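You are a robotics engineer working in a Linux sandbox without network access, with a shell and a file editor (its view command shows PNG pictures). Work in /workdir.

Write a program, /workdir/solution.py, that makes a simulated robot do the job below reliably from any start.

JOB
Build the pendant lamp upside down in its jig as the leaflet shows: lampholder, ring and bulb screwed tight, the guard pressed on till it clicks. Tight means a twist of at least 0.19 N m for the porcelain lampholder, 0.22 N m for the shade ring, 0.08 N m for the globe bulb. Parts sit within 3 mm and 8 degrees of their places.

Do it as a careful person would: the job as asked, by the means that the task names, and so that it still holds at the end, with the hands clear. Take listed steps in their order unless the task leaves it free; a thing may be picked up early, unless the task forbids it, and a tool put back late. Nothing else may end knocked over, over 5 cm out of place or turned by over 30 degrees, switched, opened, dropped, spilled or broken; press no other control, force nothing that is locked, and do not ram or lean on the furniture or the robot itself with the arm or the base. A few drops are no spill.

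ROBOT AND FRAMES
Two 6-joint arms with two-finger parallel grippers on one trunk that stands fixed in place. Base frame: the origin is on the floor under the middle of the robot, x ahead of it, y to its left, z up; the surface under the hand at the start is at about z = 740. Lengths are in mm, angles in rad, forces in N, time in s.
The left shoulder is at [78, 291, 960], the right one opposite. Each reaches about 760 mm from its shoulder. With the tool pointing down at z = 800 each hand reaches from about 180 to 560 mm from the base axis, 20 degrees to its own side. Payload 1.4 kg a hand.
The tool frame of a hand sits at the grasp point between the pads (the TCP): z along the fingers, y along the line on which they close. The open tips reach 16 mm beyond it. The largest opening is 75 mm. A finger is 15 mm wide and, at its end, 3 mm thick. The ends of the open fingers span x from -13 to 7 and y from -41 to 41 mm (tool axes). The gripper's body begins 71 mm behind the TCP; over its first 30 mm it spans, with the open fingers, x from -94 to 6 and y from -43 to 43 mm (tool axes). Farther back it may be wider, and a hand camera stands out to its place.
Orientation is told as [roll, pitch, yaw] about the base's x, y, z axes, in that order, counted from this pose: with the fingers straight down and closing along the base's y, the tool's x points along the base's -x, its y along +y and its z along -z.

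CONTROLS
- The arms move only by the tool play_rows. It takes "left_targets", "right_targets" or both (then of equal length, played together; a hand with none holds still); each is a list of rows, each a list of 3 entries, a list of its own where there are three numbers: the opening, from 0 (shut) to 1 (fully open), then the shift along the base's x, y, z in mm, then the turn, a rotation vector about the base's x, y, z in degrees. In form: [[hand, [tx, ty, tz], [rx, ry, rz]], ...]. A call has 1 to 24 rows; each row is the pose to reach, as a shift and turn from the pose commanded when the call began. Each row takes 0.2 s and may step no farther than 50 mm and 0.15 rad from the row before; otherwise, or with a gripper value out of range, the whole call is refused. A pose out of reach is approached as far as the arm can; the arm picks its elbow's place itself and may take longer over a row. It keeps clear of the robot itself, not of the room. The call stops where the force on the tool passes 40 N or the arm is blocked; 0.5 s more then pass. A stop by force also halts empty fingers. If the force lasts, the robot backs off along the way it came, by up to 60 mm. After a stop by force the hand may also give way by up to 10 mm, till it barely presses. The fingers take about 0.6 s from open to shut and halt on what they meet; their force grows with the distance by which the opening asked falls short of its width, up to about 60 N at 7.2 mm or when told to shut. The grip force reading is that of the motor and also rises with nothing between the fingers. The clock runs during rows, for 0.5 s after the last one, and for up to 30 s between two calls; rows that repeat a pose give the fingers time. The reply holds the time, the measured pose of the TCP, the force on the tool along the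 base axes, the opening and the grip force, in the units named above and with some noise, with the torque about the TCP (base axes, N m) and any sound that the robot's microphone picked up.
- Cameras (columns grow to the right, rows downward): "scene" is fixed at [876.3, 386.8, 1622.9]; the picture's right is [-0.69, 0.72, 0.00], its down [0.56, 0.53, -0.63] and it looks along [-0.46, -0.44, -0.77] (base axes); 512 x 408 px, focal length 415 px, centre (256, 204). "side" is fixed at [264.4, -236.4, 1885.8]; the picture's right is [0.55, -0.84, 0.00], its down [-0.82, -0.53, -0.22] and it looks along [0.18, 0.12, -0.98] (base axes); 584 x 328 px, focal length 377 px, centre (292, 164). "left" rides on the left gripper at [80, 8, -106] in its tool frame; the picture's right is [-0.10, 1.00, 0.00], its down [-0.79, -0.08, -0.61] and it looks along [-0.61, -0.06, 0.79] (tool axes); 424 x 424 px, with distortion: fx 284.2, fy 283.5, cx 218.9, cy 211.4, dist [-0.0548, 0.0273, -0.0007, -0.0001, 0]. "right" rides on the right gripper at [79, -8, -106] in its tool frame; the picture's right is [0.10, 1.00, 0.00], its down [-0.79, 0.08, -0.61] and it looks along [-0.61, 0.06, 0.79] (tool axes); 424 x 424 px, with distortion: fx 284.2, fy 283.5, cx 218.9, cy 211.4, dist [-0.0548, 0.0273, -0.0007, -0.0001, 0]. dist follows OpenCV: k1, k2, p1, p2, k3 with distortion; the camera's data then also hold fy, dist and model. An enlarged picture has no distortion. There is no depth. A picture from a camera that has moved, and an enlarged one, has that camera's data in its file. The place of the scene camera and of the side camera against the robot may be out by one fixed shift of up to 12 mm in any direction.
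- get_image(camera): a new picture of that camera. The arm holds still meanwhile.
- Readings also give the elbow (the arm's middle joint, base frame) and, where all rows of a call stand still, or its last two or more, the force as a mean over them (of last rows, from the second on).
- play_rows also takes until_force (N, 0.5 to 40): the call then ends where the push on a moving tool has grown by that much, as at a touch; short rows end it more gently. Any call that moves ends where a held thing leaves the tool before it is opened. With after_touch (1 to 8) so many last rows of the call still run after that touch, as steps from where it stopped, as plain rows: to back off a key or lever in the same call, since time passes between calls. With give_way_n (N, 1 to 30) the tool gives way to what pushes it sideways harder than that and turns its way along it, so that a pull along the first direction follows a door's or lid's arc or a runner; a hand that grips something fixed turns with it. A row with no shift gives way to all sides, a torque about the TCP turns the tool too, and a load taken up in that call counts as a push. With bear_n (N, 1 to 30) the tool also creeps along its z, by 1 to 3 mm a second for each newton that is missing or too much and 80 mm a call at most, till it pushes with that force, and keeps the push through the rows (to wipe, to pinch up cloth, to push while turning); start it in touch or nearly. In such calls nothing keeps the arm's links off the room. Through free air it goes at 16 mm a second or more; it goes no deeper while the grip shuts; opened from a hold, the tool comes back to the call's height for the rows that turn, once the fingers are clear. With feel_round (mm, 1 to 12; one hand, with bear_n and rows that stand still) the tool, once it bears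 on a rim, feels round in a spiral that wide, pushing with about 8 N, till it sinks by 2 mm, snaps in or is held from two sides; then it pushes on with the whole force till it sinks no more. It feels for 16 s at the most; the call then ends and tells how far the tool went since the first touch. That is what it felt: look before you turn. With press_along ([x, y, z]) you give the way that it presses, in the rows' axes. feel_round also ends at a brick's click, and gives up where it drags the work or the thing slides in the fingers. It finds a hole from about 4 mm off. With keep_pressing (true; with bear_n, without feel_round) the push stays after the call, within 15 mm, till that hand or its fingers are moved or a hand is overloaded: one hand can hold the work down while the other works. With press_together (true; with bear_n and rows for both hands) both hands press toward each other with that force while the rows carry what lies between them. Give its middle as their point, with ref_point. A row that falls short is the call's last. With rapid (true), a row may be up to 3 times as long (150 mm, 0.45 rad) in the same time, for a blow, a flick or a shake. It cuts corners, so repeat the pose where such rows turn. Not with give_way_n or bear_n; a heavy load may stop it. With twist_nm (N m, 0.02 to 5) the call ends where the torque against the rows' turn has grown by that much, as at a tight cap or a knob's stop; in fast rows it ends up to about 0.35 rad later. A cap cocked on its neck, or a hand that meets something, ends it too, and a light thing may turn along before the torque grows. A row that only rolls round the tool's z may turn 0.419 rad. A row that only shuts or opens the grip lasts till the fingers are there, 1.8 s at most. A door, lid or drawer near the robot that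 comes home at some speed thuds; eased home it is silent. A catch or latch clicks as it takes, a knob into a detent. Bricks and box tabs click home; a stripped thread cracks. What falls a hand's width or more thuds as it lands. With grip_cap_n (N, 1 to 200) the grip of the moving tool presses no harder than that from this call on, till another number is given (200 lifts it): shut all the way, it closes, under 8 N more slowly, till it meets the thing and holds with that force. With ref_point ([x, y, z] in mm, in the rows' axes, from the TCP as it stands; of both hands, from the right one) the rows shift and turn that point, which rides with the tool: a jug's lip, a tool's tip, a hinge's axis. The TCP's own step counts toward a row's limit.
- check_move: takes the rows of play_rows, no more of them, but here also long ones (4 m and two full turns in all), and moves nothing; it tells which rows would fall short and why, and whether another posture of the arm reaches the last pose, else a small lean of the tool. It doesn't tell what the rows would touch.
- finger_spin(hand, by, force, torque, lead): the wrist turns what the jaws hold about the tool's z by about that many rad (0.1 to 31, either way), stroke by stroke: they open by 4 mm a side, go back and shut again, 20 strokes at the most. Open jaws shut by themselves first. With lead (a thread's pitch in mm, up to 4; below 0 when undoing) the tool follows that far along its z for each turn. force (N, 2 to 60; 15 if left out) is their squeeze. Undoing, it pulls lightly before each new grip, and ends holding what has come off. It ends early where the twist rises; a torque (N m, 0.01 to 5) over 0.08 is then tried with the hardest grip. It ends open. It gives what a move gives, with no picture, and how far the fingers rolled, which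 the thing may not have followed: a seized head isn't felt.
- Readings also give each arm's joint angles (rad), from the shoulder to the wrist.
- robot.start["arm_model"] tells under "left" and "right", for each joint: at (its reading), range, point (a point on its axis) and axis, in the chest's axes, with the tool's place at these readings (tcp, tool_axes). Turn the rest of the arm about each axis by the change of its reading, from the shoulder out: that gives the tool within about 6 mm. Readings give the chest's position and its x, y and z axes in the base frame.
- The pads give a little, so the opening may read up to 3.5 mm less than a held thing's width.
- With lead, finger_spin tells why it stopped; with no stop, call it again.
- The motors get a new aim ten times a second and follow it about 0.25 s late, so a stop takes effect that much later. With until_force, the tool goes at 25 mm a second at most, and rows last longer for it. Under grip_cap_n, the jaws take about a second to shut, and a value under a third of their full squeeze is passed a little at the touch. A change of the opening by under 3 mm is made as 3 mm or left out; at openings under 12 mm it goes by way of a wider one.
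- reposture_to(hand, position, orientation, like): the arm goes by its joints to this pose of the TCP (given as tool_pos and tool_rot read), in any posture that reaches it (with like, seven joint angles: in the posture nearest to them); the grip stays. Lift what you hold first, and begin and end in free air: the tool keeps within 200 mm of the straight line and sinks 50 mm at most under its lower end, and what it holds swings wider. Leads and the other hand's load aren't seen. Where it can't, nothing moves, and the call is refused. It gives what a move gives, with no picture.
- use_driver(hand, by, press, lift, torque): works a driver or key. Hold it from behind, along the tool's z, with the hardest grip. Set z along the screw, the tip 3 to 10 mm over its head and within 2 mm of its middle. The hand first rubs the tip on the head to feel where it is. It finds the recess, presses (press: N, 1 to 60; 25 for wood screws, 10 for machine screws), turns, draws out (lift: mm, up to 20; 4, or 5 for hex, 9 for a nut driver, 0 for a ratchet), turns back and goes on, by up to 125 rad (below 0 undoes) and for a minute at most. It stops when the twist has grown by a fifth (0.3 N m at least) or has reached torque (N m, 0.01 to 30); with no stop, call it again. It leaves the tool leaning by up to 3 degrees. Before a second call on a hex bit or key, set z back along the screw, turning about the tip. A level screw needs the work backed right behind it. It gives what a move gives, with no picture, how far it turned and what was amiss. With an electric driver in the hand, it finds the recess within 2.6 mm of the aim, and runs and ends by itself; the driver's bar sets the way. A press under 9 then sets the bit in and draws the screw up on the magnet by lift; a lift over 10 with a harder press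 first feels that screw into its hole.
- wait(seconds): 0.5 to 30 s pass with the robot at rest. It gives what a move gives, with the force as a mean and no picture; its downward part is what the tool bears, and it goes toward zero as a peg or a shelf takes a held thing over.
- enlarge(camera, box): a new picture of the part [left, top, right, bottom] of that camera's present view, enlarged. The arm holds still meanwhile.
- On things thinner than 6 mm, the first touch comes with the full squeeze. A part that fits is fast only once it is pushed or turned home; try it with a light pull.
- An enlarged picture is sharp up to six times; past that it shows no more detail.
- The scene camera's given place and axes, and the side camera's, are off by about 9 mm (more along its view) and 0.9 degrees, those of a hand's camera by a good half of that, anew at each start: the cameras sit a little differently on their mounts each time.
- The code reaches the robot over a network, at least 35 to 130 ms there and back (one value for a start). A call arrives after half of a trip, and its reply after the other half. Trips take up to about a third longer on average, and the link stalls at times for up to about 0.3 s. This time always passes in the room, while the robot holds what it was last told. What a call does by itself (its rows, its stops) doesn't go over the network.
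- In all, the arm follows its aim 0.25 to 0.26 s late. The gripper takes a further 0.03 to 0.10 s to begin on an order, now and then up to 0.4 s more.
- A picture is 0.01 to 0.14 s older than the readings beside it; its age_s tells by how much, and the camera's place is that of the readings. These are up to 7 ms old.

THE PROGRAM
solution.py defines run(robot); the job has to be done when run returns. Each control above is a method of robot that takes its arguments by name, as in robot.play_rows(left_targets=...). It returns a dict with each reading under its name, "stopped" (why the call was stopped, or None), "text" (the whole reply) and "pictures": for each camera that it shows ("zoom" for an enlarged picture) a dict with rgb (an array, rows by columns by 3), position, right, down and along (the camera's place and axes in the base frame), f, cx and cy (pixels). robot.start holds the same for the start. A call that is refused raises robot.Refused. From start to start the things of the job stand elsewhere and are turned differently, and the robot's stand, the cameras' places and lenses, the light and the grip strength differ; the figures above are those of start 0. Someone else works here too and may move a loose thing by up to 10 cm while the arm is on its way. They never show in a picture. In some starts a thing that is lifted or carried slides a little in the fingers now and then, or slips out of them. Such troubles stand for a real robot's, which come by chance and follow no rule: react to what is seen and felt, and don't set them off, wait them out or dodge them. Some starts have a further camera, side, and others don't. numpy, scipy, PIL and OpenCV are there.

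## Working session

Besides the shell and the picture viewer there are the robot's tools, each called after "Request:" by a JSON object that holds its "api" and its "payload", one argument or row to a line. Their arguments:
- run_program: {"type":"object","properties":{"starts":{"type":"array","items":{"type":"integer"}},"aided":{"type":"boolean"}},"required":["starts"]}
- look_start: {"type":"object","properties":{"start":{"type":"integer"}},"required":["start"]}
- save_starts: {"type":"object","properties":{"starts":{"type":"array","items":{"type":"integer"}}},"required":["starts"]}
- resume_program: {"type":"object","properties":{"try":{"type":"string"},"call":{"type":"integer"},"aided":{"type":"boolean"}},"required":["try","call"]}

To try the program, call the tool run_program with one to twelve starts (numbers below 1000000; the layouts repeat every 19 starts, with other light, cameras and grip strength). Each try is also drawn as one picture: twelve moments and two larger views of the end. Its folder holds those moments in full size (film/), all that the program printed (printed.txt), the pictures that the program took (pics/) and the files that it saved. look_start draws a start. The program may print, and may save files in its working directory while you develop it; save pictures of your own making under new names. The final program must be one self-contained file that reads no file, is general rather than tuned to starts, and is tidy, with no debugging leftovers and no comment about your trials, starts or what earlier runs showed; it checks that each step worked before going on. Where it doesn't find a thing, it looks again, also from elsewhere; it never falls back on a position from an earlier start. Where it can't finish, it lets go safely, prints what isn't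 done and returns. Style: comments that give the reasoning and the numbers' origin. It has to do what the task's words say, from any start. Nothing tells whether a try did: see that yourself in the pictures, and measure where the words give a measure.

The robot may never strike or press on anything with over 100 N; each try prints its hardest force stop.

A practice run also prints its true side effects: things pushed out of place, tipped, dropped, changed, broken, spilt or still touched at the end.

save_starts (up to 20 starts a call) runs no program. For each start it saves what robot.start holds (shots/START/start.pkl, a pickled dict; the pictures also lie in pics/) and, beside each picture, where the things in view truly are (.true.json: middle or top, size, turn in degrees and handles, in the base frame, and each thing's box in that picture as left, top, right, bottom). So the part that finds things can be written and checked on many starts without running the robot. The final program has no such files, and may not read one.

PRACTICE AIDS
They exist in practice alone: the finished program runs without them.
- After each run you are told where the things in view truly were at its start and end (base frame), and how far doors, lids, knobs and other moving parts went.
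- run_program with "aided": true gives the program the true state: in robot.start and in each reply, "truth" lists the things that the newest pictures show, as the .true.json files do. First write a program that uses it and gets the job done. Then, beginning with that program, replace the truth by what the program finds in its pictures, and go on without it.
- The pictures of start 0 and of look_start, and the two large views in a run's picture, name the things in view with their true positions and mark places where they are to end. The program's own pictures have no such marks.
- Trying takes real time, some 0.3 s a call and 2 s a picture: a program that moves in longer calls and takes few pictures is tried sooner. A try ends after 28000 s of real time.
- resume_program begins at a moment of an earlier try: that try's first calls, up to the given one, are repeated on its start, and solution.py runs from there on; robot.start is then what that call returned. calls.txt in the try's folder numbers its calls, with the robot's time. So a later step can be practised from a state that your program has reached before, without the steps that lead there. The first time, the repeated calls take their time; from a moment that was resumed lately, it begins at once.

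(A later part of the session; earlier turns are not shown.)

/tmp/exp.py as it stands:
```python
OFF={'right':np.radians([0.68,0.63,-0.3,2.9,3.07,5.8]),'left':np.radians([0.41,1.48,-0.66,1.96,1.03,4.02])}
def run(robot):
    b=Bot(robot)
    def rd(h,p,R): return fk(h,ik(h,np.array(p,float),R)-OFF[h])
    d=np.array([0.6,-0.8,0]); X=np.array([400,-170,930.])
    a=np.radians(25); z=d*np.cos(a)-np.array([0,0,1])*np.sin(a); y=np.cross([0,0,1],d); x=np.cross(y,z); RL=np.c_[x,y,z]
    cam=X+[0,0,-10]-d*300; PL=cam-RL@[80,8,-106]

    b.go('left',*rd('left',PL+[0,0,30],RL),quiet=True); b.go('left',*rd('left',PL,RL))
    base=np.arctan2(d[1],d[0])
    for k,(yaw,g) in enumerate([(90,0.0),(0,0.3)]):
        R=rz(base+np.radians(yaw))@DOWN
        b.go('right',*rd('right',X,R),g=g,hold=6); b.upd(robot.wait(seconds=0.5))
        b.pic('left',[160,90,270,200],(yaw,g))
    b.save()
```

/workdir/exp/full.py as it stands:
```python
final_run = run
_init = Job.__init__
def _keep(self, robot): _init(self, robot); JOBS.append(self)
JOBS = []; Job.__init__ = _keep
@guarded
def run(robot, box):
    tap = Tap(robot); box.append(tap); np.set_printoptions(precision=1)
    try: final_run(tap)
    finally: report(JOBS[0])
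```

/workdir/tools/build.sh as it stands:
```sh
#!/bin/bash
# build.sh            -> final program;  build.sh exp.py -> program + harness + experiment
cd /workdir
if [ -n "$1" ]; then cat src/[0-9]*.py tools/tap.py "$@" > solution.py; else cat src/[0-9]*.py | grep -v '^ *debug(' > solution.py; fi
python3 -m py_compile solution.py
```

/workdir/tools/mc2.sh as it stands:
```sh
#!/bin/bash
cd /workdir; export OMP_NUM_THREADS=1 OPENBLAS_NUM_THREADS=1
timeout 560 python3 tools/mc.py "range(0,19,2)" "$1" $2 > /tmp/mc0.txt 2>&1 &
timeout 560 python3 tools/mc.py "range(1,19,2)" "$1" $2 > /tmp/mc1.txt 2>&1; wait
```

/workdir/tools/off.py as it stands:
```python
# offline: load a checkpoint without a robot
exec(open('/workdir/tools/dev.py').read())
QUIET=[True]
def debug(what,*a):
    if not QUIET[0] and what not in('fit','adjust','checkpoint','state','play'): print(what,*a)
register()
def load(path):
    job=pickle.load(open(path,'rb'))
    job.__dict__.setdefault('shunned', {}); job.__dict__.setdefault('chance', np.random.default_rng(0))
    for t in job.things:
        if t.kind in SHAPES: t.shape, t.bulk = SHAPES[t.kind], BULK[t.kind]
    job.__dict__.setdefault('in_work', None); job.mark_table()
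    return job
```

```bash
cd /workdir; cat src/70_handling.py
```

```text
# ---------------------------------------------------------------------------
# Handling: which hand takes a part how, and by way of where
# ---------------------------------------------------------------------------

# A part is taken at a height along its axis, across its middle or by its wall at some
# radius, with a point (tool x, z) of the pads; a second point, nearer the tips, is for
# cramped places. The fingers may be pitched from its axis, which gives reach. The pitches
# are listed with the handiest first; the large ones are for a part that lies. A part's
# first grip is the one to fit it with. The second takes its thin end, to move it at all.
Grip = namedtuple("Grip", "height radius pads width force pitches")
ASLANT = (90, 115, 135, -90, -115, -135)
GRIPS = {
    "cup": (Grip(42, 0, ((-1, 2), (0, 10)), 54, 45, (30, 40, 20, 50, 10, 60, 75, -15, -35, -60, *ASLANT)),
            Grip(8, 0, ((1, 9),), 23, 45, ASLANT)),
    "lampholder": (Grip(42, 0, ((0, 4), (0, 12)), 40, 30, (20, 30, 10, 40, 50, 60, 68, 75, -15, -35, -60, *ASLANT)),
                   Grip(5, 0, ((1, 10),), 34, 40, ASLANT)),
    "gasket": (Grip(4, 24.4, ((3, 13),), 7, 10, (10, 0, 18, 30, 40, 50, -20, -40)),),
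    "shade": (Grip(66, 99, ((-1, 4),), 4, 60, (20, 10, 30, 0, 40, 48, 56)),),
    "ring": (Grip(9, 0, ((2, 11),), 55, 30, (10, 15, 0, 20, 30, 40, 50, -20, -45, 70, 90)),
             Grip(9, 24.4, ((2, 11),), 7, 30, (0, 20, 40, -20))),
    "bulb": (Grip(63, 0, ((-1, 4), (0, 11)), 47, 15, (25, 35, 15, 45, 55, 70, -30, -55, -75, *ASLANT)),
             Grip(12, 0, ((1, 10),), 26, 25, (60, -60, *ASLANT))),
    "guard": (Grip(56, 0, ((1, 9),), 25, 60, (30, 20, 40, 10, 0, 50, 60)),),
}
TURNS = np.arange(0, 360, 10)
HOVER = 70.0  # from this far off the camera sees a part whole, between the open fingers
LIFT = 35.0   # enough to draw a part out of the block
PLAY = 16.0   # how much wider than a part the fingers open

# Every way of holding a kind of part, as columns: the grip, the pitch, how handy it is
# (up to 1), the point that is gripped and the tool's pose, both in the part's frame.
Styles = namedtuple("Styles", "grip pitch ease point tool")
Hop = namedtuple("Hop", "arm style tool place")


@cache
def styles(kind):
    rows = []
    for g, grip in enumerate(GRIPS[kind]):
        for (k, (x, z)), (n, pitch) in product(enumerate(grip.pads), enumerate(grip.pitches)):
            for side in sorted({-grip.radius, grip.radius}):
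                tool = Pose([0, side, grip.height], rot_y(-pitch * RAD) @ DOWN)
                rows.append((grip, pitch, 0.4 ** g * 0.8 ** k * 0.96 ** n, tool.p, tool.out([-x, 0, -z]), tool.R))
    grips, *columns = zip(*rows)
    pitch, ease, point, p, R = map(np.array, columns)
    return Styles(grips, pitch, ease, point, Pose(p, R))


def backed_off(tool, by):
    """Fingers come and go half way between straight up and along themselves."""
    return tool.shifted(unit(UP - tool.axis) * by)


def cost_of(scores):
    """What a move costs: 1 at best, and as much as two moves at a score of an eighth."""
    return np.where(scores > 0, 1 - np.log2(np.maximum(scores, 1e-9)) / 3, np.inf)


def turns_of(pose, every=False):
    """The turns of a part about its axis that may serve: any if it stands; if it lies, first
    of all those that leave its y about level, as the fingers close along that."""
    x, y, z = pose.axis
    level = Pose(pose.p, rot_z(np.arctan2(y, x)) @ rot_y(np.arccos(np.clip(z, -1, 1))))
    return level.spun(TURNS if every or abs(z) > 0.9 else [0, -20, 20, 180, 160, 200])


class Handler(Scout):
    def __init__(self, robot):
        super().__init__(robot)
        self.built = []      # the parts that are in place
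        self.in_work = None  # the part that has to be found again after a setback
        self.shunned = {}    # for each kind of part, the extra cost of the grips tried so far

    def loose(self, *kinds):
        return [thing for thing in self.things if thing.kind in kinds and thing not in self.built]

    def rate(self, arm, tools, opening, rise=LIFT):
        """How well (up to 1; 0 is not at all) the open hand gets to each tool pose, and has
        the reach to lift a part from it. It is best with the jaws level."""
        way = [tools, backed_off(tools, 20), backed_off(tools, HOVER), tools.shifted(UP * rise)]
        q = np.array([arm.solve(tool) for tool in way])
        score = np.minimum(arm.leeway(q).min(0) - 0.03, 0.3) / 0.3
        for step, margin in enumerate((0, 1, 8)):
            ok = score > 0
            gap = self.clearance(arm, q[step, ok], np.broadcast_to(opening, ok.shape)[ok], floor_weight=5)
            score[ok] = np.minimum(score[ok], (gap - margin) / 5)
        return np.maximum(score, 0) * (1 - np.abs(tools.R[..., 2, 1]))

    def ratings(self, arm, thing, turns, holds, opening, rise=LIFT, span=0):
        """The tool poses and their scores, by a thing's turn and by hold (the tool's pose in
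        the thing's frame). With a span the hand must also be able to turn the thing
        clockwise by so many degrees."""
        thing.pose, kept = turns[0], thing.pose
        tools = turns[:, None] * holds
        scores = self.rate(arm, tools, opening, rise)
        thing.pose = kept
        return tools, np.min([np.roll(scores, k, 0) for k in range(span // 10 + 1)], 0)

    def options(self, thing, pose, rise=LIFT, span=0, every=False, skew=0):
        """For each arm and style, the score and tool pose of its best turn."""
        style = styles(thing.kind)
        holds, openings = style.tool.turned(rot_x(skew * RAD), style.point), [grip.width + PLAY for grip in style.grip]
        tools, scores = zip(*(self.ratings(arm, thing, turns_of(pose, every), holds, openings, rise, span) for arm in self.arms))
        return np.max(scores, 1) * style.ease, tools[0][np.argmax(scores, 1), np.arange(len(style.ease))]

    def picks(self, thing):
        """The options for picking a part up. As a last resort the jaws come at it skew, which
        gives reach; it swings into line as they shut."""
        scores, tools = self.options(thing, thing.pose, every=True)
        for skew in (-15, 15, -28, 28):
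            more, others = self.options(thing, thing.pose, every=True, skew=skew)
            better = more / abs(skew) > scores
            scores[better], tools.p[better], tools.R[better] = more[better] / abs(skew), others.p[better], others.R[better]
        return scores, tools

    def stages(self, thing, avoid=()):
        """Poses in which a part may be put down on the table, clear of all things and 160 mm
        or more from the points to avoid. Those near it or near the jig come up most often."""
        spots = MAP[::5, ::5].reshape(-1, 3)
        spots = spots[(self.table.distance(spots) < -10) & (np.min([arm.range_of(spots) for arm in self.arms], 0) < 680)]
        for point in avoid:
            spots = spots[norm((spots - point)[:, :2], axis=1) > 160 + thing.size / 2]
        leans = [0] * (thing.kind != "bulb")
        if thing.kind in LEANS and (thing.pose.axis[2] < 0.95 or not leans):
            leans += [next(lean for lean in LEANS[thing.kind] if lean)] * 3
        order = np.argsort(self.detour(thing, spots) + self.chance.exponential(600, len(spots)))
        poses = (resting(thing.kind, spots[i], lean, self.chance.uniform(0, 360)) for i in order for lean in leans)
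        poses = (pose for pose in poses if self.gap(pose.out(thing.bulk.skin), [thing]).min() > 12)
        return list(islice(poses, 50 * len(leans)))

    def detour(self, thing, spots):
        return norm(spots - thing.middle, axis=-1) + norm(spots - self.jig.middle, axis=-1)

    def next_hop(self, thing, goal, avoid=()):
        """The first move of the cheapest way for a part to where a goal (scores by arm and
        style) is met, or None. Its place is None for the goal itself; with points to avoid,
        it is always a place on the table."""
        here, tools = self.picks(thing)
        shunned = self.shunned.setdefault(thing.kind, np.zeros(here.shape))
        cost, place = cost_of(here * goal) + shunned + (np.inf if avoid else 0), None
        poses = self.stages(thing, avoid) if cost.min() > 2.5 and here.any() else []
        if poses:
            scores = np.array([self.options(thing, pose)[0] for pose in poses])
            remaining = cost_of((scores * goal).max((1, 2)))
            between = cost_of(np.array([(scores * own).max((1, 2)) for own in scores]))
            for _ in range(2):
                remaining = np.minimum(remaining, (between + remaining).min(1))
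            remaining += self.detour(thing, np.array([pose.p for pose in poses])) / 1000
            costs = cost_of(here * scores) + shunned + remaining[:, None, None]
            best = costs.min((1, 2)).argmin()
            if costs.min() < cost.min():
                cost, place = costs[best], poses[best]
        if np.isinf(cost.min()):
            return None
        a, style = np.unravel_index(cost.argmin(), cost.shape)
        debug("hop", thing.kind, self.arms[a].name, GRIPS[thing.kind].index(styles(thing.kind).grip[style]), styles(thing.kind).pitch[style], f"pick {here[a, style]:.2f} cost {cost.min():.2f}", place and (place.p.round(), place.axis))
        return Hop(self.arms[a], style, tools[a, style], place)

    def refit(self, arm, thing, within=12):
        """Look at a resting thing from where the arm is, and note its pose. Returns the support."""
        view = arm.look(thing.middle, thing.size + within)
        fit = self.best_fit(view, thing, [thing.pose], within, lean=1.5, depth=1.5, by_colour=False)
        if fit.support > GOOD:
            thing.pose = fit.pose
        return fit.support

    def check_hold(self, arm):
        """See how the held part sits in the fingers; it may have slid or swung there."""
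        thing, tool = arm.held, arm.tool
        view = arm.look(thing.middle, thing.size + 8)
        # The bulb's outline tells little of its tilt, so there the last one known counts more.
        fit = self.best_fit(view, thing, [thing.pose], 6, 1.5 if thing.kind == "bulb" else 5, depth=2, by_colour=False)
        if fit.support < GOOD + 0.05:
            swung = self.best_fit(view, thing, thing.pose.tilts((7, 14, 23, 33), tool.p), 14, 6, depth=5, by_colour=False)
            fit = swung if swung.support > fit.support + 0.05 else fit
        if fit.support < GOOD - 0.07:
            raise Unseen(f"the {thing.kind} isn't in the fingers as it should be")
        debug("hold", thing.kind, (tool.inv() * fit.pose).out(arm.hold.into(np.zeros(3))), arm.hold.R.T @ (tool.inv() * fit.pose).axis / RAD)
        thing.pose, arm.hold = fit.pose, tool.inv() * fit.pose
        return view

    def reach_for(self, arm, thing, tool):
        """Bring the open fingers round a part, with the tool at about this pose."""
        self.go(arm, arm.solve(backed_off(tool, HOVER)))
        # From near, less of the part shows; that look mainly tells that it is still there.
        for heights, least in (((30,), GOOD), ((18, 8, 0), GOOD / 2)):
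            middle, axis = thing.middle, thing.pose.axis
            if self.refit(arm, thing) < least:
                raise Setback(f"the {thing.kind} isn't where it was")
            tool = tool.turned(swing(axis, thing.pose.axis), middle).shifted(thing.middle - middle)
            if any(arm.glide(backed_off(tool, height), step=8) for height in heights):
                raise Setback(f"the fingers met something on their way to the {thing.kind}")

    def grip(self, arm, thing, expected, force):
        """Shut the fingers on a part. The pads give by up to 3.5 mm, and rubber a little more."""
        width = arm.set_jaws(0, force)
        debug("grip", thing.kind, width, arm.reads("finger_force"))
        if not max(expected - 5, 0.3) < width < expected + 4:
            raise Setback(f"the fingers closed to {width:.0f} mm on the {thing.kind}")
        return width

    def make(self, hop, thing):
        """Pick a part up as a hop says, and put it down again if the hop has a place."""
        arm, style, self.in_work = hop.arm, styles(thing.kind), thing
        self.shunned[thing.kind][self.arms.index(arm), hop.style] += 0.4  # should this go wrong, try another way
        grip = style.grip[hop.style]
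        arm.opening = grip.width + PLAY
        self.reach_for(arm, thing, hop.tool)
        arm.gripped = self.grip(arm, thing, grip.width, grip.force)
        arm.held, arm.hold = thing, style.tool[hop.style].inv()
        if arm.glide(arm.tool.shifted(UP * LIFT), step=8):
            raise Setback(f"the {thing.kind} can't be lifted")
        self.check_hold(arm)
        if hop.place:
            self.set_down(arm, hop.place)

    def held_ratings(self, arm, pose, rise=LIFT, span=0):
        tools, scores = self.ratings(arm, arm.held, turns_of(pose, True), arm.hold.inv(), arm.gripped + PLAY, rise, span)
        return tools[scores.argmax(), 0], scores.max()

    def bring(self, arm, pose, height, span=0):
        """Carry the held part to some height over a pose, turned as suits the arm best."""
        tool, score = self.held_ratings(arm, pose, height, span)
        debug("bring", score)
        if not score:
            raise Setback(f"the {arm.held.kind} has shifted too far in the fingers")
        self.go(arm, arm.solve(tool.shifted(UP * height)))

    def align(self, arm, pose, height, turn=0):
        """Set the held part's axis on that of a pose, some height above it, turning it
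        clockwise by some degrees on the way."""
        held = arm.held.pose
        tool = arm.tool.turned(rot_z(-turn * RAD) @ swing(held.axis, pose.axis), held.p)
        return arm.glide(tool.shifted(pose.p + UP * height - held.p), step=6)

    def bear(self, arm, force):
        arm.glide(arm.tool, rest=6, bear_n=force, press_along=[0, 0, -1])

    def let_go(self, arm):
        arm.held = None
        arm.set_jaws(arm.reads("width") + PLAY + 2)
        arm.glide(backed_off(arm.tool, HOVER), step=8)

    def set_down(self, arm, pose):
        self.bring(arm, pose, LIFT)
        with suppress(Unseen):  # then the touch will tell where it ends
            self.check_hold(arm)
        self.align(arm, pose, 4)
        self.bear(arm, 3)
        debug("set down", arm.held.pose.p - pose.p, arm.reads("contact_force"))
        self.shunned.pop(arm.held.kind, None)
        self.let_go(arm)

    def builder_options(self, thing, pose, rise, span, pitches):
        """As options, but for the builder with the first grip and a range of pitches."""
        scores, tools = self.options(thing, pose, rise, span)
        style = styles(thing.kind)
        scores *= [grip is style.grip[0] and pitches[0] <= pitch <= pitches[1] for grip, pitch in zip(style.grip, style.pitch)]
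        scores[self.arms.index(self.helper)] = 0
        return scores, tools

    def put_aside(self, thing, avoid):
        hop = self.next_hop(thing, 1, avoid)
        if hop:
            self.make(hop, thing)
        return hop

    def clear_way(self, thing, goal):
        """Put aside the nearest loose part without which a part could be fetched."""
        for other in sorted(self.loose(*GRIPS), key=lambda t: norm(t.middle - thing.middle))[1:]:
            self.things.remove(other)
            hop = self.next_hop(thing, goal)
            self.things.append(other)
            if hop and self.put_aside(other, [thing.middle, (hop.place or self.jig.pose).p]):
                return
        raise Setback(f"no hand can take the {thing.kind} where it has to go")

    def fetch(self, thing, goal):
        """Get a part into a hand, with a grip that meets a goal (as next_hop takes it)."""
        for _ in range(6):
            hop = self.next_hop(thing, goal)
            if hop is None:
                self.clear_way(thing, goal)
                continue
            self.make(hop, thing)
            if hop.place is None:
                return
        raise Setback(f"the {thing.kind} gets no nearer")

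    def clear_hands(self):
        """After a setback: put down what is held, and get the fingers off the work."""
        for arm in self.arms:
            if arm.held:
                with suppress(Setback):
                    arm.glide(arm.tool.shifted(UP * LIFT), step=8)
                    places = self.stages(arm.held)
                    costs = [cost_of(self.held_ratings(arm, place)[1]) + self.detour(arm.held, place.p) / 1000 for place in places]
                    self.set_down(arm, places[np.argmin(costs)])
            if not arm.opening:
                self.let_go(arm)
            elif self.clearance(arm, arm.q) < 10:
                arm.glide(backed_off(arm.tool, HOVER / 2), step=8)
```

```bash
cd /workdir; cat src/80_job.py; (tools/mc2.sh "[0]" 0 &) 
```

```text
# ---------------------------------------------------------------------------
# The job
# ---------------------------------------------------------------------------

# The leaflet's steps. The heights are those of a part's foot over the table: in the
# finished lamp, where it first meets what is under it, and where the fingers leave it.
# It is turned by up to turn degrees on its way down. With the fingers' pitch in the given
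# range, the camera sees the foot and the guide, which is what the part is aimed at.
Step = namedtuple("Step", "kind seat entry release turn pitches guide")
STEPS = (
    Step("cup", 22, 42, 22, 70, (30, 60), "jig"),
    Step("lampholder", 66, 82, 73, 20, (0, 75), "cup"),
    Step("gasket", 87, 124, 124, 0, (0, 30), "lampholder"),
    Step("shade", 95.5, 124, 95.5, 0, (0, 30), "lampholder"),
    Step("gasket", 98, 124, 124, 0, (0, 30), "lampholder"),
    Step("ring", 105.5, 124, 114, 0, (0, 30), "lampholder"),
    Step("bulb", 100, 124, 108, 30, (0, 55), "lampholder"),
    Step("guard", 162.5, 170.5, 166, 0, (0, 50), "shade"),
)

# Pitch (mm), grip (N) and the twist to stop at (N m). That is nearly twice what the task
# asks, as the joints' friction blurs the reading by about 0.1 N m.
Thread = namedtuple("Thread", "pitch grip twist")
THREADS = {"lampholder": Thread(1.7, 60, 0.35), "ring": Thread(2.3, 60, 0.4), "bulb": Thread(3.6, 20, 0.2)}

# After a part has landed on an edge: where to aim next (mm off the axis), or for the cup,
# whose hexagon is the closer fit, by how many degrees to turn it further.
AIMS = np.vstack([np.zeros((2, 3)), circle(2.5, 0, 5)[[0, 2, 4, 1, 3]]])
TWISTS = (0, 0, 4, -4, 7, -7, 0)


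class Job(Handler):
    def __init__(self, robot):
        super().__init__(robot)
        self.axis = None  # the point on the table under the lamp

    def over_axis(self, height):
        return Pose(self.axis + UP * height)

    def sight(self, kind):
        """How far off its known place the jig or a fitted part shows from where the builder is
        now. Aiming by that takes out what is left of the arm's errors in this posture."""
        guide = next(thing for thing in self.built + [self.jig] if thing.kind == kind)
        known, top = guide.pose, UP * guide.shape.height
        self.refit(self.builder, guide, 6)
        shift, guide.pose = guide.pose.out(top) - known.out(top), known
        debug("sight", kind, shift)
        return shift

    def make_room(self, step):
        """Put aside the parts that the shade, once on, would keep the hands from."""
        shade = Thing("shade to come", self.over_axis(step.seat), SHAPES["shade"])
        for thing in self.loose("gasket", "ring", "bulb", "guard"):
            now = self.options(thing, thing.pose)[0].max()
            self.things.append(shade)
            then = self.options(thing, thing.pose)[0].max()
            self.things.remove(shade)
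            if then < 0.5 * now:
                self.put_aside(thing, [self.axis])

    def hexagon_turn(self, view, cup):
        """By how many degrees the held cup has to go clockwise to match the jig's socket."""
        fits = [fit_pose(view, NIPPLE, cup.pose.spun(a), [0.7, 0.7, 0.3, 0.3, 0.3, 8], [(CUP_BODY, cup.pose)])
                for a in range(0, 60, 10)]
        best = max(fits, key=lambda fit: fit.support)
        debug("hexagon", np.array([(fit.support, np.degrees(np.arctan2(*(fit.pose.R[:, 0] @ self.jig.pose.R)[1::-1])) % 60) for fit in fits]).ravel())
        if best.support < 0.5:
            raise Setback("the cup's hexagon doesn't show")
        x, y, _ = best.pose.R[:, 0] @ self.jig.pose.R
        return np.degrees(np.arctan2(y, x)) % 60

    def put_on(self, thing, step):
        """Fetch a part, lower it into its place and leave it there."""
        arm, place, entry = self.builder, self.over_axis(step.release), step.entry - step.release
        approach = place.shifted(2 * UP), entry + LIFT, step.turn
        self.fetch(thing, self.builder_options(thing, *approach, step.pitches)[0])
        for aim, twist in zip(AIMS, TWISTS):
            self.bring(arm, *approach)
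            view, turn = self.check_hold(arm), 0
            if step.kind == "cup":
                aim, turn = 0, self.hexagon_turn(view, thing) + twist
            self.align(arm, place, entry + 24, turn)
            aimed = place.shifted(self.sight(step.guide) + aim)
            self.align(arm, aimed, entry + 15)
            self.check_hold(arm)
            if self.lower(arm, aimed, entry):
                break
            arm.glide(arm.tool.shifted(UP * (place.p[2] + entry + LIFT - thing.pose.p[2])), step=8)
            self.check_hold(arm)
        else:
            raise Setback(f"the {step.kind} doesn't go into its place")
        if step.kind == "guard":
            self.press_home(arm)
        self.let_go(arm)

    def lower(self, arm, place, entry):
        """Lower the held part from 15 mm over its entry to a place. Whether it got there.

        Steps of about 7 mm are long enough to overcome the joints' friction, and short
        enough to press with no more than about 20 N if the part lands on an edge.
        """
        thing = arm.held
        for height in np.linspace(entry + 15, 0, round((entry + 15) / 7) + 1)[1:]:
            # Turning keeps a close-fitting spigot from sticking.
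            self.align(arm, place, height, turn=10 * (thing.kind in ("lampholder", "bulb") and height < entry))
            debug("state", arm, f"h{height:.0f} {thing.pose.p - place.p}")
            if thing.pose.p[2] > place.p[2] + height + 4.5:
                break
        with suppress(Unseen):  # in its place much of it may be hidden
            self.check_hold(arm)
        debug("lowered", thing.pose.p - place.p, thing.pose.axis / RAD)
        return thing.pose.p[2] < place.p[2] + 4.5 and angle_between(thing.pose.axis, UP) < 8

    def has_clicked(self):
        return "snap" in self.builder.heard or "click" in self.builder.heard

    def press_home(self, arm):
        """Press the guard harder and harder till it clicks, which may take 25 N."""
        for force in (4, 10, 14, 18, 21, 24, 27, 30, 30):
            self.bear(arm, force)
            debug("state", arm, f"f{force}")
            if self.has_clicked():
                return
        raise Setback("the guard doesn't click")

    def push_down(self, gasket, step, force):
        """Push a gasket that clings to the barrel toward its seat, with up to some force.

        The two fingertips pass 3 mm clear of the barrel. A cocked gasket wedges, so they are
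        set to meet its high side first, by their turn if possible, else by a shift.
        """
        arm, opening, seat = self.builder, 46, self.over_axis(step.seat)
        high = -gasket.pose.axis * [1, 1, 0] / max(norm(gasket.pose.axis[:2]), 0.15)
        top = gasket.pose.out(gasket.shape.skin)[:, 2].max() - seat.p[2] - gasket.shape.height
        gasket.pose, pitches = seat, np.array([18, 12, 24, 6, 30, 38]) * RAD
        tools = seat.spun(TURNS)[:, None] * Pose(UP * gasket.shape.height, rot_y(-pitches) @ DOWN) * Pose([-6, 0, -16])
        scores = self.rate(arm, tools.shifted(UP * 5), opening, HOVER) * (1 + 3 * np.abs(tools.R[..., 1] @ high))
        if not scores.any():
            raise Setback("the hand can't get at the gasket")
        tool = tools[np.unravel_index(scores.argmax(), scores.shape)]
        across = np.cross(UP, tool.R[:, 1])
        tool = tool.shifted(8 * across * (across @ high))
        arm.opening = opening
        self.go(arm, arm.solve(tool.shifted(UP * (step.entry - step.seat + 26))))
        tool = tool.shifted(self.sight(step.guide))
        # Each step that is held up adds about 7 N. The last goes 2 mm past the seat.
        for height in np.linspace(top + 8, -2, round(top / 5) + 3):
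            stopped = arm.glide(tool.shifted(UP * height))
            debug("state", arm, f"push{height:.0f} {arm.tool.p - tool.p}")
            if stopped or arm.reads("contact_force")[2] > force:
                break
        arm.glide(tool.shifted(UP * HOVER), step=8)

    def screw(self, thing, step):
        """Turn a part clockwise, stroke by stroke, till it is tight.

        The fingers stay pitched and swing round the lamp's axis, since the arm doesn't
        reach far enough to stand straight over it.
        """
        arm, thread, seat = self.builder, THREADS[step.kind], self.over_axis(step.seat)
        for span in (120, 90, 60, 30):
            scores, tools = self.builder_options(thing, seat, 8, span, step.pitches)
            if scores.max() > 0.25:
                break
        if not scores.any():
            raise Setback(f"the hand can't turn the {step.kind}")
        tool = tools[np.unravel_index(scores.argmax(), scores.shape)]
        arm.opening = OPEN  # a part that isn't screwed in yet may lean
        self.go(arm, arm.solve(backed_off(tool, HOVER)))
        for height in (30, 18, 8):
            arm.glide(backed_off(tool, height), step=8)
        debug("screw", step.kind, span, scores.max(), angle_between(tool.axis, -UP))
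        total, was_stopped = 0, False
        while total < 6 * 360:  # the longest thread takes three turns
            arm.glide(tool, step=8)
            self.grip(arm, thing, GRIPS[step.kind][0].width, thread.grip)
            start, stopped = arm.tool, False
            # The stop comes 0.3 s late, so the rows are slow.
            for angles in np.array_split(np.full(round(span / 2.5), 2.5), np.ceil(span / 60)):
                angles = np.cumsum(angles)
                path = arm.tool.turned(rot_z(-angles * RAD), seat.p).shifted(np.outer(angles / 360, -UP * thread.pitch))
                stopped = arm.play(arm.solve(path), twist_nm=thread.twist) or arm.reads("moment")[2] > thread.twist
                debug("state", arm, f"{-vector_of(arm.tool.R @ start.R.T)[2] / RAD:.0f}d")
                if stopped:
                    break
            turned = -vector_of(arm.tool.R @ start.R.T)[2] / RAD
            total += max(turned, 20)
            # One stop may be a knock or friction. It is tight if, taken afresh, it stops at once.
            if stopped and was_stopped and turned < 20:
                return self.let_go(arm)
            was_stopped = stopped
            arm.set_jaws(arm.reads("width") + PLAY + 2)
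            arm.play(arm.solve(tool.turned(rot_z(-np.linspace(turned, 0, int(abs(turned) / 6) + 2)[1:] * RAD), seat.p)))
        raise Setback(f"the {step.kind} doesn't get tight")

    def look_on_lamp(self, thing, step):
        """Whether a part shows on the lamp's axis, straight or cocked; notes its pose."""
        heights = np.linspace(step.seat, step.entry, round((step.entry - step.seat) / 8) + 1)
        poses = [self.over_axis(height) for height in heights]
        cocked = [tilt for pose in poses for tilt in pose.tilts((8, 18), pose.p)]
        if norm(self.builder.tool.p - poses[0].p) < 200:
            view = self.builder.look(poses[0].out(UP * thing.shape.height / 2), thing.size + 20)
            fit = self.fit(view, thing, cocked, 6, lean=5, depth=4)
            if fit:
                thing.pose = fit.pose
                return True
        return self.inspect(thing, cocked, 10, [self.builder], tries=3, lean=5)

    def is_within(self, thing, low, high, lean):
        """Whether a part stands on the lamp's axis between two heights. Beside the task's
        3 mm this allows 1 mm for the camera."""
        off = thing.pose.p - self.axis
        return norm(off[:2]) < 4 + lean / 4 and low - 4 < off[2] < high + 4 and angle_between(thing.pose.axis, UP) < lean

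    def is_seated(self, thing, step):
        """A part that is screwed in can't lean, so there the height tells."""
        return self.is_within(thing, step.seat, step.seat, 12 if step.kind in THREADS else 6)

    def is_on(self, thing, step):
        """Whether a part has got so far that it needn't be picked up again."""
        if step.kind == "guard":
            return self.has_clicked()
        if step.kind == "gasket":
            return self.is_within(thing, step.seat, step.entry - 3, 35)
        if step.kind in THREADS:
            return self.is_within(thing, step.seat, step.release, 25)
        return self.is_seated(thing, step)

    def confirm(self, thing, step, test):
        seen = self.look_on_lamp(thing, step)
        debug("on lamp", step.kind, bool(seen), thing.pose.p - self.axis - UP * step.seat, thing.pose.axis / RAD)
        if not (seen and test(thing, step)):
            raise Setback(f"the {step.kind} doesn't sit on the lamp as it should")

    def relocate(self, step):
        """Find the part again that was last in work."""
        thing, self.in_work = self.in_work, None
        near = thing.middle
        if thing.kind != step.kind or norm((near - self.axis)[:2]) > 40 or not self.look_on_lamp(thing, step):
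            self.things.remove(thing)
            self.find(thing.kind, near)

    def attempt(self, step):
        if self.in_work:
            self.relocate(step)
        if step.kind == "shade":
            self.make_room(step)
        thing = min(self.loose(step.kind) or [self.find(step.kind, self.axis)], key=lambda t: norm(t.middle - self.axis))
        self.in_work = thing
        if not self.is_on(thing, step):
            self.put_on(thing, step)
            debug("checkpoint", self, f"{len(self.built)}_on")
            self.confirm(thing, step, self.is_on)
        if step.kind in THREADS:
            self.screw(thing, step)
            self.confirm(thing, step, self.is_on)
        if step.kind == "gasket":  # it should lie flatter than the task asks, as the next part comes on it
            for force in (6, 9, 12, 16, 20, 25):
                if self.is_within(thing, step.seat, step.seat - 2, 4):
                    break
                self.push_down(thing, step, force)
                self.confirm(thing, step, self.is_on)
        if not self.is_seated(thing, step):
            raise Setback(f"the {step.kind} isn't on its seat")
        debug("SEATED", step.kind, thing.pose.p - self.axis - UP * step.seat, thing.pose.axis / RAD)
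        thing.pose, self.in_work = self.over_axis(step.seat), None
        self.built.append(thing)

    def complete(self, step):
        """Try a step till it is done, unless the same goes wrong again and again."""
        setbacks, self.builder.heard, self.shunned = [], "", {}
        while len(setbacks) < 12 and all(setbacks.count(setback) < 5 for setback in setbacks):
            try:
                return self.attempt(step)
            except Setback as setback:
                print(f"Setback: {setback}.")
                debug("SETBACK", setback)
                setbacks.append(str(setback))
                self.clear_hands()
        raise Setback(f"the {step.kind} couldn't be fitted")

    def build(self):
        if self.axis is None:
            self.look_over()
            self.axis = self.jig.pose.p
        for step in STEPS[len(self.built):]:
            debug("checkpoint", self, f"{len(self.built)}_built")
            self.complete(step)

    def withdraw(self):
        with suppress(Setback):
            self.clear_hands()
        for arm in self.arms:
            with suppress(Setback):
                self.park(arm)


def run(robot):
    job = Job(robot)
    try:
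        job.build()
        print("The lamp is built.")
    except Setback as setback:
        print(f"Giving up: {setback}. Not done:", ", ".join(step.kind for step in STEPS[len(job.built):]))
    job.withdraw()
```

```bash
cd /workdir; sleep 200; cat tools/mc.py; cat /tmp/mc0.txt /tmp/mc1.txt | cut -c1-200; cat tools/tap.py
```

```text
# kinematic dry run of the whole job from a saved survey: mc.py STATE seed [shove]
exec(open('/workdir/tools/off.py').read())
import traceback
STAT={}; PATHS=[]
def fake_play(self,path,**how):
    path=np.array(path); allq=np.vstack([self._q,path]); T=links(allq)[2]
    st=norm(np.diff(T.p,axis=0),axis=1).max(); tr=norm(np.diff(T.R,axis=0),axis=(1,2)).max()/2**.5
    if st>50 or tr>0.15 or len(path)>24: print('ROW LIMIT',st,tr,len(path)); traceback.print_stack(limit=4)
    lee=self.leeway(path).min()
    if lee<-0.01: print('LEEWAY',round(lee,3),[f.name for f in traceback.extract_stack(limit=5)][:-1])
    STAT['rows']=STAT.get('rows',0)+len(path); STAT['calls']=STAT.get('calls',0)+1
    if self.held and sys._getframe(1).f_code.co_name=='follow':
        h=(self.frames(path)[2]*self.hold).out(self.held.bulk.skin)[...,2].min(-1)-TABLE
        STAT['low']=STAT.get('low',0)+(h<65).sum(); STAT['mid']=STAT.get('mid',0)+((h>=65)&(h<110)).sum(); STAT['high']=STAT.get('high',0)+(h>=110).sum()
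        PATHS.append((self.held.kind,(self.frames(path)[2]*self.hold).out(UP*self.held.shape.height/2),h))
    self._q=path[-1]
    if 'twist_nm' in how:
        STAT['tw']=STAT.get('tw',0)+1
        if STAT['tw']<3: return None
        self._q=path[0]
        if STAT['tw']==4: STAT['tw']=0
    if self.opening: self._w=self.opening
    if self.held: self.held.pose=self.tool*self.hold
    if 'bear_n' in how: self.heard+='snap'*(self.held.kind=='guard' and how['bear_n']>3)
    return 'twist' if 'twist_nm' in how else None
Arm.play=fake_play
_p=Arm.pose_as_read
Arm.pose_as_read=lambda s:links(s._q)[2] if hasattr(s,'_q') else _p(s)
_reads=Arm.reads
Arm.reads=lambda s,w: np.array(s._w) if w=='width' and hasattr(s,'_w') else _reads(s,w)
class Dry(Job):
    def refit(s,arm,thing,within=12):
        if thing in s.shove and within==12:
            s.shove.remove(thing)
            for _ in range(200):
                d=rot_z(s.rng.uniform(0,7))[:,0]*s.rng.uniform(40,100); new=thing.pose.shifted(d)
                if s.gap(new.out(thing.bulk.skin),[thing]).min()>0 and s.table.distance(new.p+UP*20)<40 and min(a.range_of(new.p) for a in s.arms)<max(640,min(a.range_of(thing.middle) for a in s.arms)): break
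            else: return 1
            if thing.kind=='bulb' and thing.pose.axis[2]>0.9: return 1
            s.truth=new; return 0
        return 1
    def check_hold(s,arm): pass
    def hexagon_turn(s,v,c): return s.rng.uniform(0,60)
    def grip(s,arm,thing,expected,force):
        arm.set_jaws(0,force); arm._w=expected-2; return arm._w
    def bear(s,arm,force):
        if force==3: arm.glide(arm.tool.shifted(-4*UP))
        super().bear(arm,force)
    def look_on_lamp(s,thing,step):
        if norm((thing.middle-s.axis)[:2])>40: return False
        if step.kind=='gasket' and thing.pose.p[2]>TABLE+120: thing.pose=s.over_axis(112).tilts([12],s.axis+UP*112)[s.rng.integers(9)]
        else: thing.pose=s.over_axis(step.seat)
        return True
    def relocate(s,step): s.old=s.in_work; super().relocate(step)
    def find(s,kind,near):
        t=Thing(kind,s.truth or s.old.pose); s.truth=None; s.things.append(t); return t
def dry(path,seed=0,shove=0):
    job=load(path); job.__class__=Dry; job.rng=np.random.default_rng(seed); job.chance=np.random.default_rng(seed); job.truth=None
    for a in job.arms: q=a.q; w=a.reads('width'); a._q=q; a._w=w
    parts=job.loose(*GRIPS); job.shove=[parts[i] for i in job.rng.permutation(len(parts))[:shove]]
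    STAT.clear(); t=time.time(); hops=[]
    make=Dry.make
    def mk(s,hop,thing): hops.append(thing.kind[:2]+hop.arm.name[0].upper()); return Job.make(s,hop,thing)
    Dry.make=mk
    import io,contextlib; buf=io.StringIO(); res='ok'
    with contextlib.redirect_stdout(buf):
        try: job.build(); job.withdraw()
        except Setback as e: res='FAIL '+str(e)
        except Exception: res='EXC '+traceback.format_exc()[-900:]
    msgs=[l for l in buf.getvalue().split('\n') if l and "isn't where it was" not in l]
    print(path.split('/')[-2],seed,res,f'{time.time()-t:.0f}s',' '.join(hops),{k:int(v) for k,v in STAT.items()},*{m:0 for m in msgs},sep=' | ',flush=True)
    return job
STATES={}
for p in sorted(glob.glob('/workdir/runs/03[23]_start*/state_0_built.pkl')): STATES[int(p.split('start')[1].split('/')[0])%19]=p
if __name__=='__main__':
    for l in eval(sys.argv[1]):
        for seed in eval(sys.argv[2]): dry(STATES[l],seed,int(sys.argv[3]))
032_start0 | 0 | ok | 10s | cuR laR gaR shL shR gaR riR buR buR guR | {'rows': 1997, 'calls': 250, 'low': 118, 'mid': 46, 'high': 138, 'tw': 0}
032_start2 | 0 | ok | 15s | cuR cuR laR gaR buR shR gaR riR buR buR guR | {'rows': 1970, 'calls': 256, 'low': 155, 'mid': 52, 'high': 119, 'tw': 0}
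032_start4 | 0 | ok | 9s | cuR laR gaR buR gaR shR gaR riR buR guR | {'rows': 1906, 'calls': 243, 'low': 121, 'mid': 56, 'high': 134, 'tw': 0}
032_start6 | 0 | ok | 15s | cuR laR gaR buR shL shR gaR riR buR buR guR | {'rows': 1990, 'calls': 258, 'low': 107, 'mid': 45, 'high': 130, 'tw': 0}
033_start8 | 0 | ok | 7s | cuR laR gaR shR gaR riR buR buR guR | {'rows': 1782, 'calls': 228, 'low': 119, 'mid': 45, 'high': 121, 'tw': 0}
033_start10 | 0 | ok | 8s | cuR laR gaR buR shR gaR riR buR guR | {'rows': 1783, 'calls': 230, 'low': 104, 'mid': 44, 'high': 120, 'tw': 0}
033_start12 | 0 | ok | 15s | cuR laR gaR buR shL shR gaR riR buR buR guR | {'rows': 2003, 'calls': 259, 'low': 92, 'mid': 53, 'high': 136, 'tw': 0}
033_start14 | 0 | ok | 14s | cuR laR gaR buR shR gaR riR riR buR buR guR | {'rows': 1948, 'calls': 255, 'low': 113, 'mid': 31, 'high': 120, 'tw': 0}
033_start16 | 0 | ok | 12s | cuR laL laR gaR shR shR gaR riR buR guR | {'rows': 1850, 'calls': 243, 'low': 68, 'mid': 40, 'high': 126, 'tw': 0}
033_start18 | 0 | ok | 7s | cuR laR gaR shR gaR riR buL buR guR | {'rows': 1791, 'calls': 231, 'low': 90, 'mid': 33, 'high': 139, 'tw': 0}
032_start1 | 0 | ok | 8s | cuR laR gaR buR shR gaR riR buR guR | {'rows': 1820, 'calls': 232, 'low': 115, 'mid': 40, 'high': 125, 'tw': 0}
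032_start3 | 0 | ok | 10s | cuR laR gaR shL shR gaR riR buR buR guR | {'rows': 1958, 'calls': 246, 'low': 113, 'mid': 42, 'high': 132, 'tw': 0}
032_start5 | 0 | ok | 12s | cuR laR gaR shR gaR riR riR buR buR guR | {'rows': 1903, 'calls': 243, 'low': 123, 'mid': 38, 'high': 132, 'tw': 0}
032_start7 | 0 | ok | 10s | cuR laR gaR buR shR gaR riR buR buR guR | {'rows': 1839, 'calls': 243, 'low': 126, 'mid': 35, 'high': 117, 'tw': 0}
033_start9 | 0 | ok | 9s | cuR laR gaR gaR shR gaR riR buR buR guR | {'rows': 1831, 'calls': 239, 'low': 82, 'mid': 52, 'high': 142, 'tw': 0}
033_start11 | 0 | ok | 8s | cuR laR gaR buR shR gaR riR buR guR | {'rows': 1768, 'calls': 229, 'low': 101, 'mid': 47, 'high': 123, 'tw': 0}
033_start13 | 0 | ok | 10s | cuR laR gaR buR shR gaR riR riR buR guR | {'rows': 1837, 'calls': 242, 'low': 132, 'mid': 37, 'high': 118, 'tw': 0}
033_start15 | 0 | ok | 10s | cuR laR gaR gaR shR gaR riR buR buR guR | {'rows': 1862, 'calls': 241, 'low': 74, 'mid': 64, 'high': 152, 'tw': 0}
033_start17 | 0 | ok | 10s | cuL laL gaL shL gaL riR riL buL buL guL | {'rows': 1892, 'calls': 245, 'low': 115, 'mid': 33, 'high': 118, 'tw': 0}


# ---- development harness (not part of the final program) ----
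import pickle, time
np.set_printoptions(precision=2, suppress=True, linewidth=200)
class Tap:
    def __init__(s, robot): s.r = robot; s.start = robot.start; s.Refused = robot.Refused; s.log = [("start", {}, robot.start)]; s.first = 0
    def __getattr__(s, name):
        if name.startswith('_'): raise AttributeError(name)
        def call(**kw):
            r = getattr(s.r, name)(**kw); s.log.append((name, kw, {k: v for k, v in r.items() if k != 'pictures'})); return r
        return call
    def save(s): pickle.dump(s.log, open('log.pkl', 'wb')); pickle.dump(FITS, open('fits.pkl', 'wb'))
LOG = []; FITS = []; KEEP_FITS = False
COUNT = [0]
def note(*a):
    with open('dbg.txt', 'a') as f: print(*a, file=f)
def debug(what, *a):
    if what == 'fit':
        view, thing, fit = a[:3]; COUNT[0] += 1
        note(f'fit#{COUNT[0]}', view.arm.name, thing.kind, round(fit.support, 2), int(fit.count), *([] if fit.pose is None else [fit.pose.p, fit.pose.axis * 57.3]))
        im = np.clip(view.rgb[..., ::-1] * 1.2, 0, 255).astype(np.uint8).copy(); im[view.free == 0] = im[view.free == 0] * 0.7 + np.array([60, 0, 0])
        if fit.pose is not None:
            for u in view.project(outline(view, thing.shape, fit.pose, *a[3:4])[0]).round().astype(int):
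                if 0 <= u[0] < im.shape[1] and 0 <= u[1] < im.shape[0]: im[u[1], u[0]] = (0, 255, 0)
        cv2.putText(im, f'{thing.kind} {fit.support:.2f}', (60, 16), 0, 0.5, (0, 255, 255), 1)
        cv2.imwrite(f'fit{COUNT[0]:03d}.jpg', im, [1, 92])
        if fit.pose is not None and (fit.support < 0.85 or KEEP_FITS): FITS.append((COUNT[0], thing.kind, view.rgb.astype(np.uint8), view.f, view.centre, (view.camera.p, view.camera.R), view.free, (fit.pose.p, fit.pose.R), fit.support))
    elif what == 'play':
        r = a[0].reply
        if r['stopped'] or r.get('heard'): note('   !', a[0].name, 'stopped:', r['stopped'], '| heard:', r.get('heard'), 'F', a[0].reads('contact_force'), 'M', a[0].reads('moment'), 'w', a[0].reads('width'))
    elif what == 'state': state(*a)
    elif what == 'checkpoint': checkpoint(*a)
    elif what == 'adjust':
        LOG.append(a[1].reshape(-1, 6))
    else: note(what, *a)
def report(job):
    for a in job.arms: note(a.name, 'dq', a.errors[:6] / RAD, 'B', a.errors[6:9], a.errors[9:11] / RAD, 'cam', a.errors[11:14], a.errors[14:] / RAD)
    for t in job.things[3:]: note(' ', t.kind, t.middle, t.pose.axis)
    if LOG: note('residual rms', np.sqrt((LOG[-1] ** 2).mean(0)), 'max', np.abs(LOG[-1]).max(0))
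def checkpoint(job, name):
    robot = job.arms[0].robot
    for a in job.arms: a.robot = None
    views, job.overview = job.overview, []
    job.calls = len(robot.log) - 1 + robot.first
    state = pickle.dumps(job)
    job.overview = views
    for a in job.arms: a.robot = robot
    open(f'state_{name}.pkl', 'wb').write(state); note('CHECKPOINT', name, 'after call', len(robot.log) - 1 + getattr(robot, 'first', 0))
import sys as _sys, types as _types
def register():
    m = _types.ModuleType('lamp'); m.__dict__.update(globals()); _sys.modules['lamp'] = m
    for v in list(globals().values()):
        if isinstance(v, type) and v.__module__ in ('<run_path>', '__main__', 'builtins') and v.__name__[0].isupper() and v.__name__ in ('Pose Turned Prism Group Thing View Arm Bench Scout Sighting Fit Handler Job Step Thread Grasp Grip Styles Hop Patch Setback Unseen').split(): v.__module__ = 'lamp'
register()
def resume(robot, path, cls):
    job = pickle.load(open(path, 'rb')); job.__class__ = cls
    tap = Tap(robot); tap.first = getattr(job, 'calls', 0)
    job.__dict__.setdefault('shunned', {}); job.__dict__.setdefault('chance', np.random.default_rng(0))
    job.__dict__.setdefault('in_work', None); job.mark_table()
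    for a in job.arms: a.__dict__.setdefault('heard', ''); a.__dict__.setdefault('gripped', 0)
    for a in job.arms: a.robot = tap; a.reply = robot.start if a.name + '_tool_pos' in robot.start else a.reply
    for t in job.things:
        if t.kind in SHAPES: t.shape, t.bulk = SHAPES[t.kind], BULK[t.kind]
    return job, tap
def state(arm, tag=''):
    r = arm.reply; n = arm.name
    note(tag, 't', r['t'], 'tool', arm.tool.p, 'part', arm.held.pose.p if arm.held else '', 'F', arm.reads('contact_force'), 'Fm', np.array(r.get(n + '_mean force', [])), 'M', arm.reads('moment'), 'w', arm.reads('width'), arm.reads('finger_force'), 'stop', r['stopped'] and r['stopped'][8:70], extra(r))
def extra(r):
    keys = ('t:', 'left_', 'right_', 'chest', 'right joints', 'left joints', 'stopped')
    return ' | '.join(l for l in r['text'].split('\n') if l.strip() and not l.startswith(keys))[:400]
def snap(arm, point, radius, tag):
    v = arm.look(point, radius); COUNT[0] += 1
    im = np.clip(v.rgb[..., ::-1] * 1.2, 0, 255).astype(np.uint8).copy(); cv2.putText(im, tag, (60, 16), 0, 0.5, (0, 255, 255), 1)
    cv2.imwrite(f'fit{COUNT[0]:03d}.jpg', im, [1, 92]); note(f'snap#{COUNT[0]}', tag); return v
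def guarded(f):
    import traceback
    def run(robot):
        box = []
        try: f(robot, box)
        except Exception: note(traceback.format_exc()[-1500:]); print('EXC')
        for t in box: t.save()
    return run
```

```bash
cd /workdir; tools/build.sh exp/full.py
```

```text
(no output)
```

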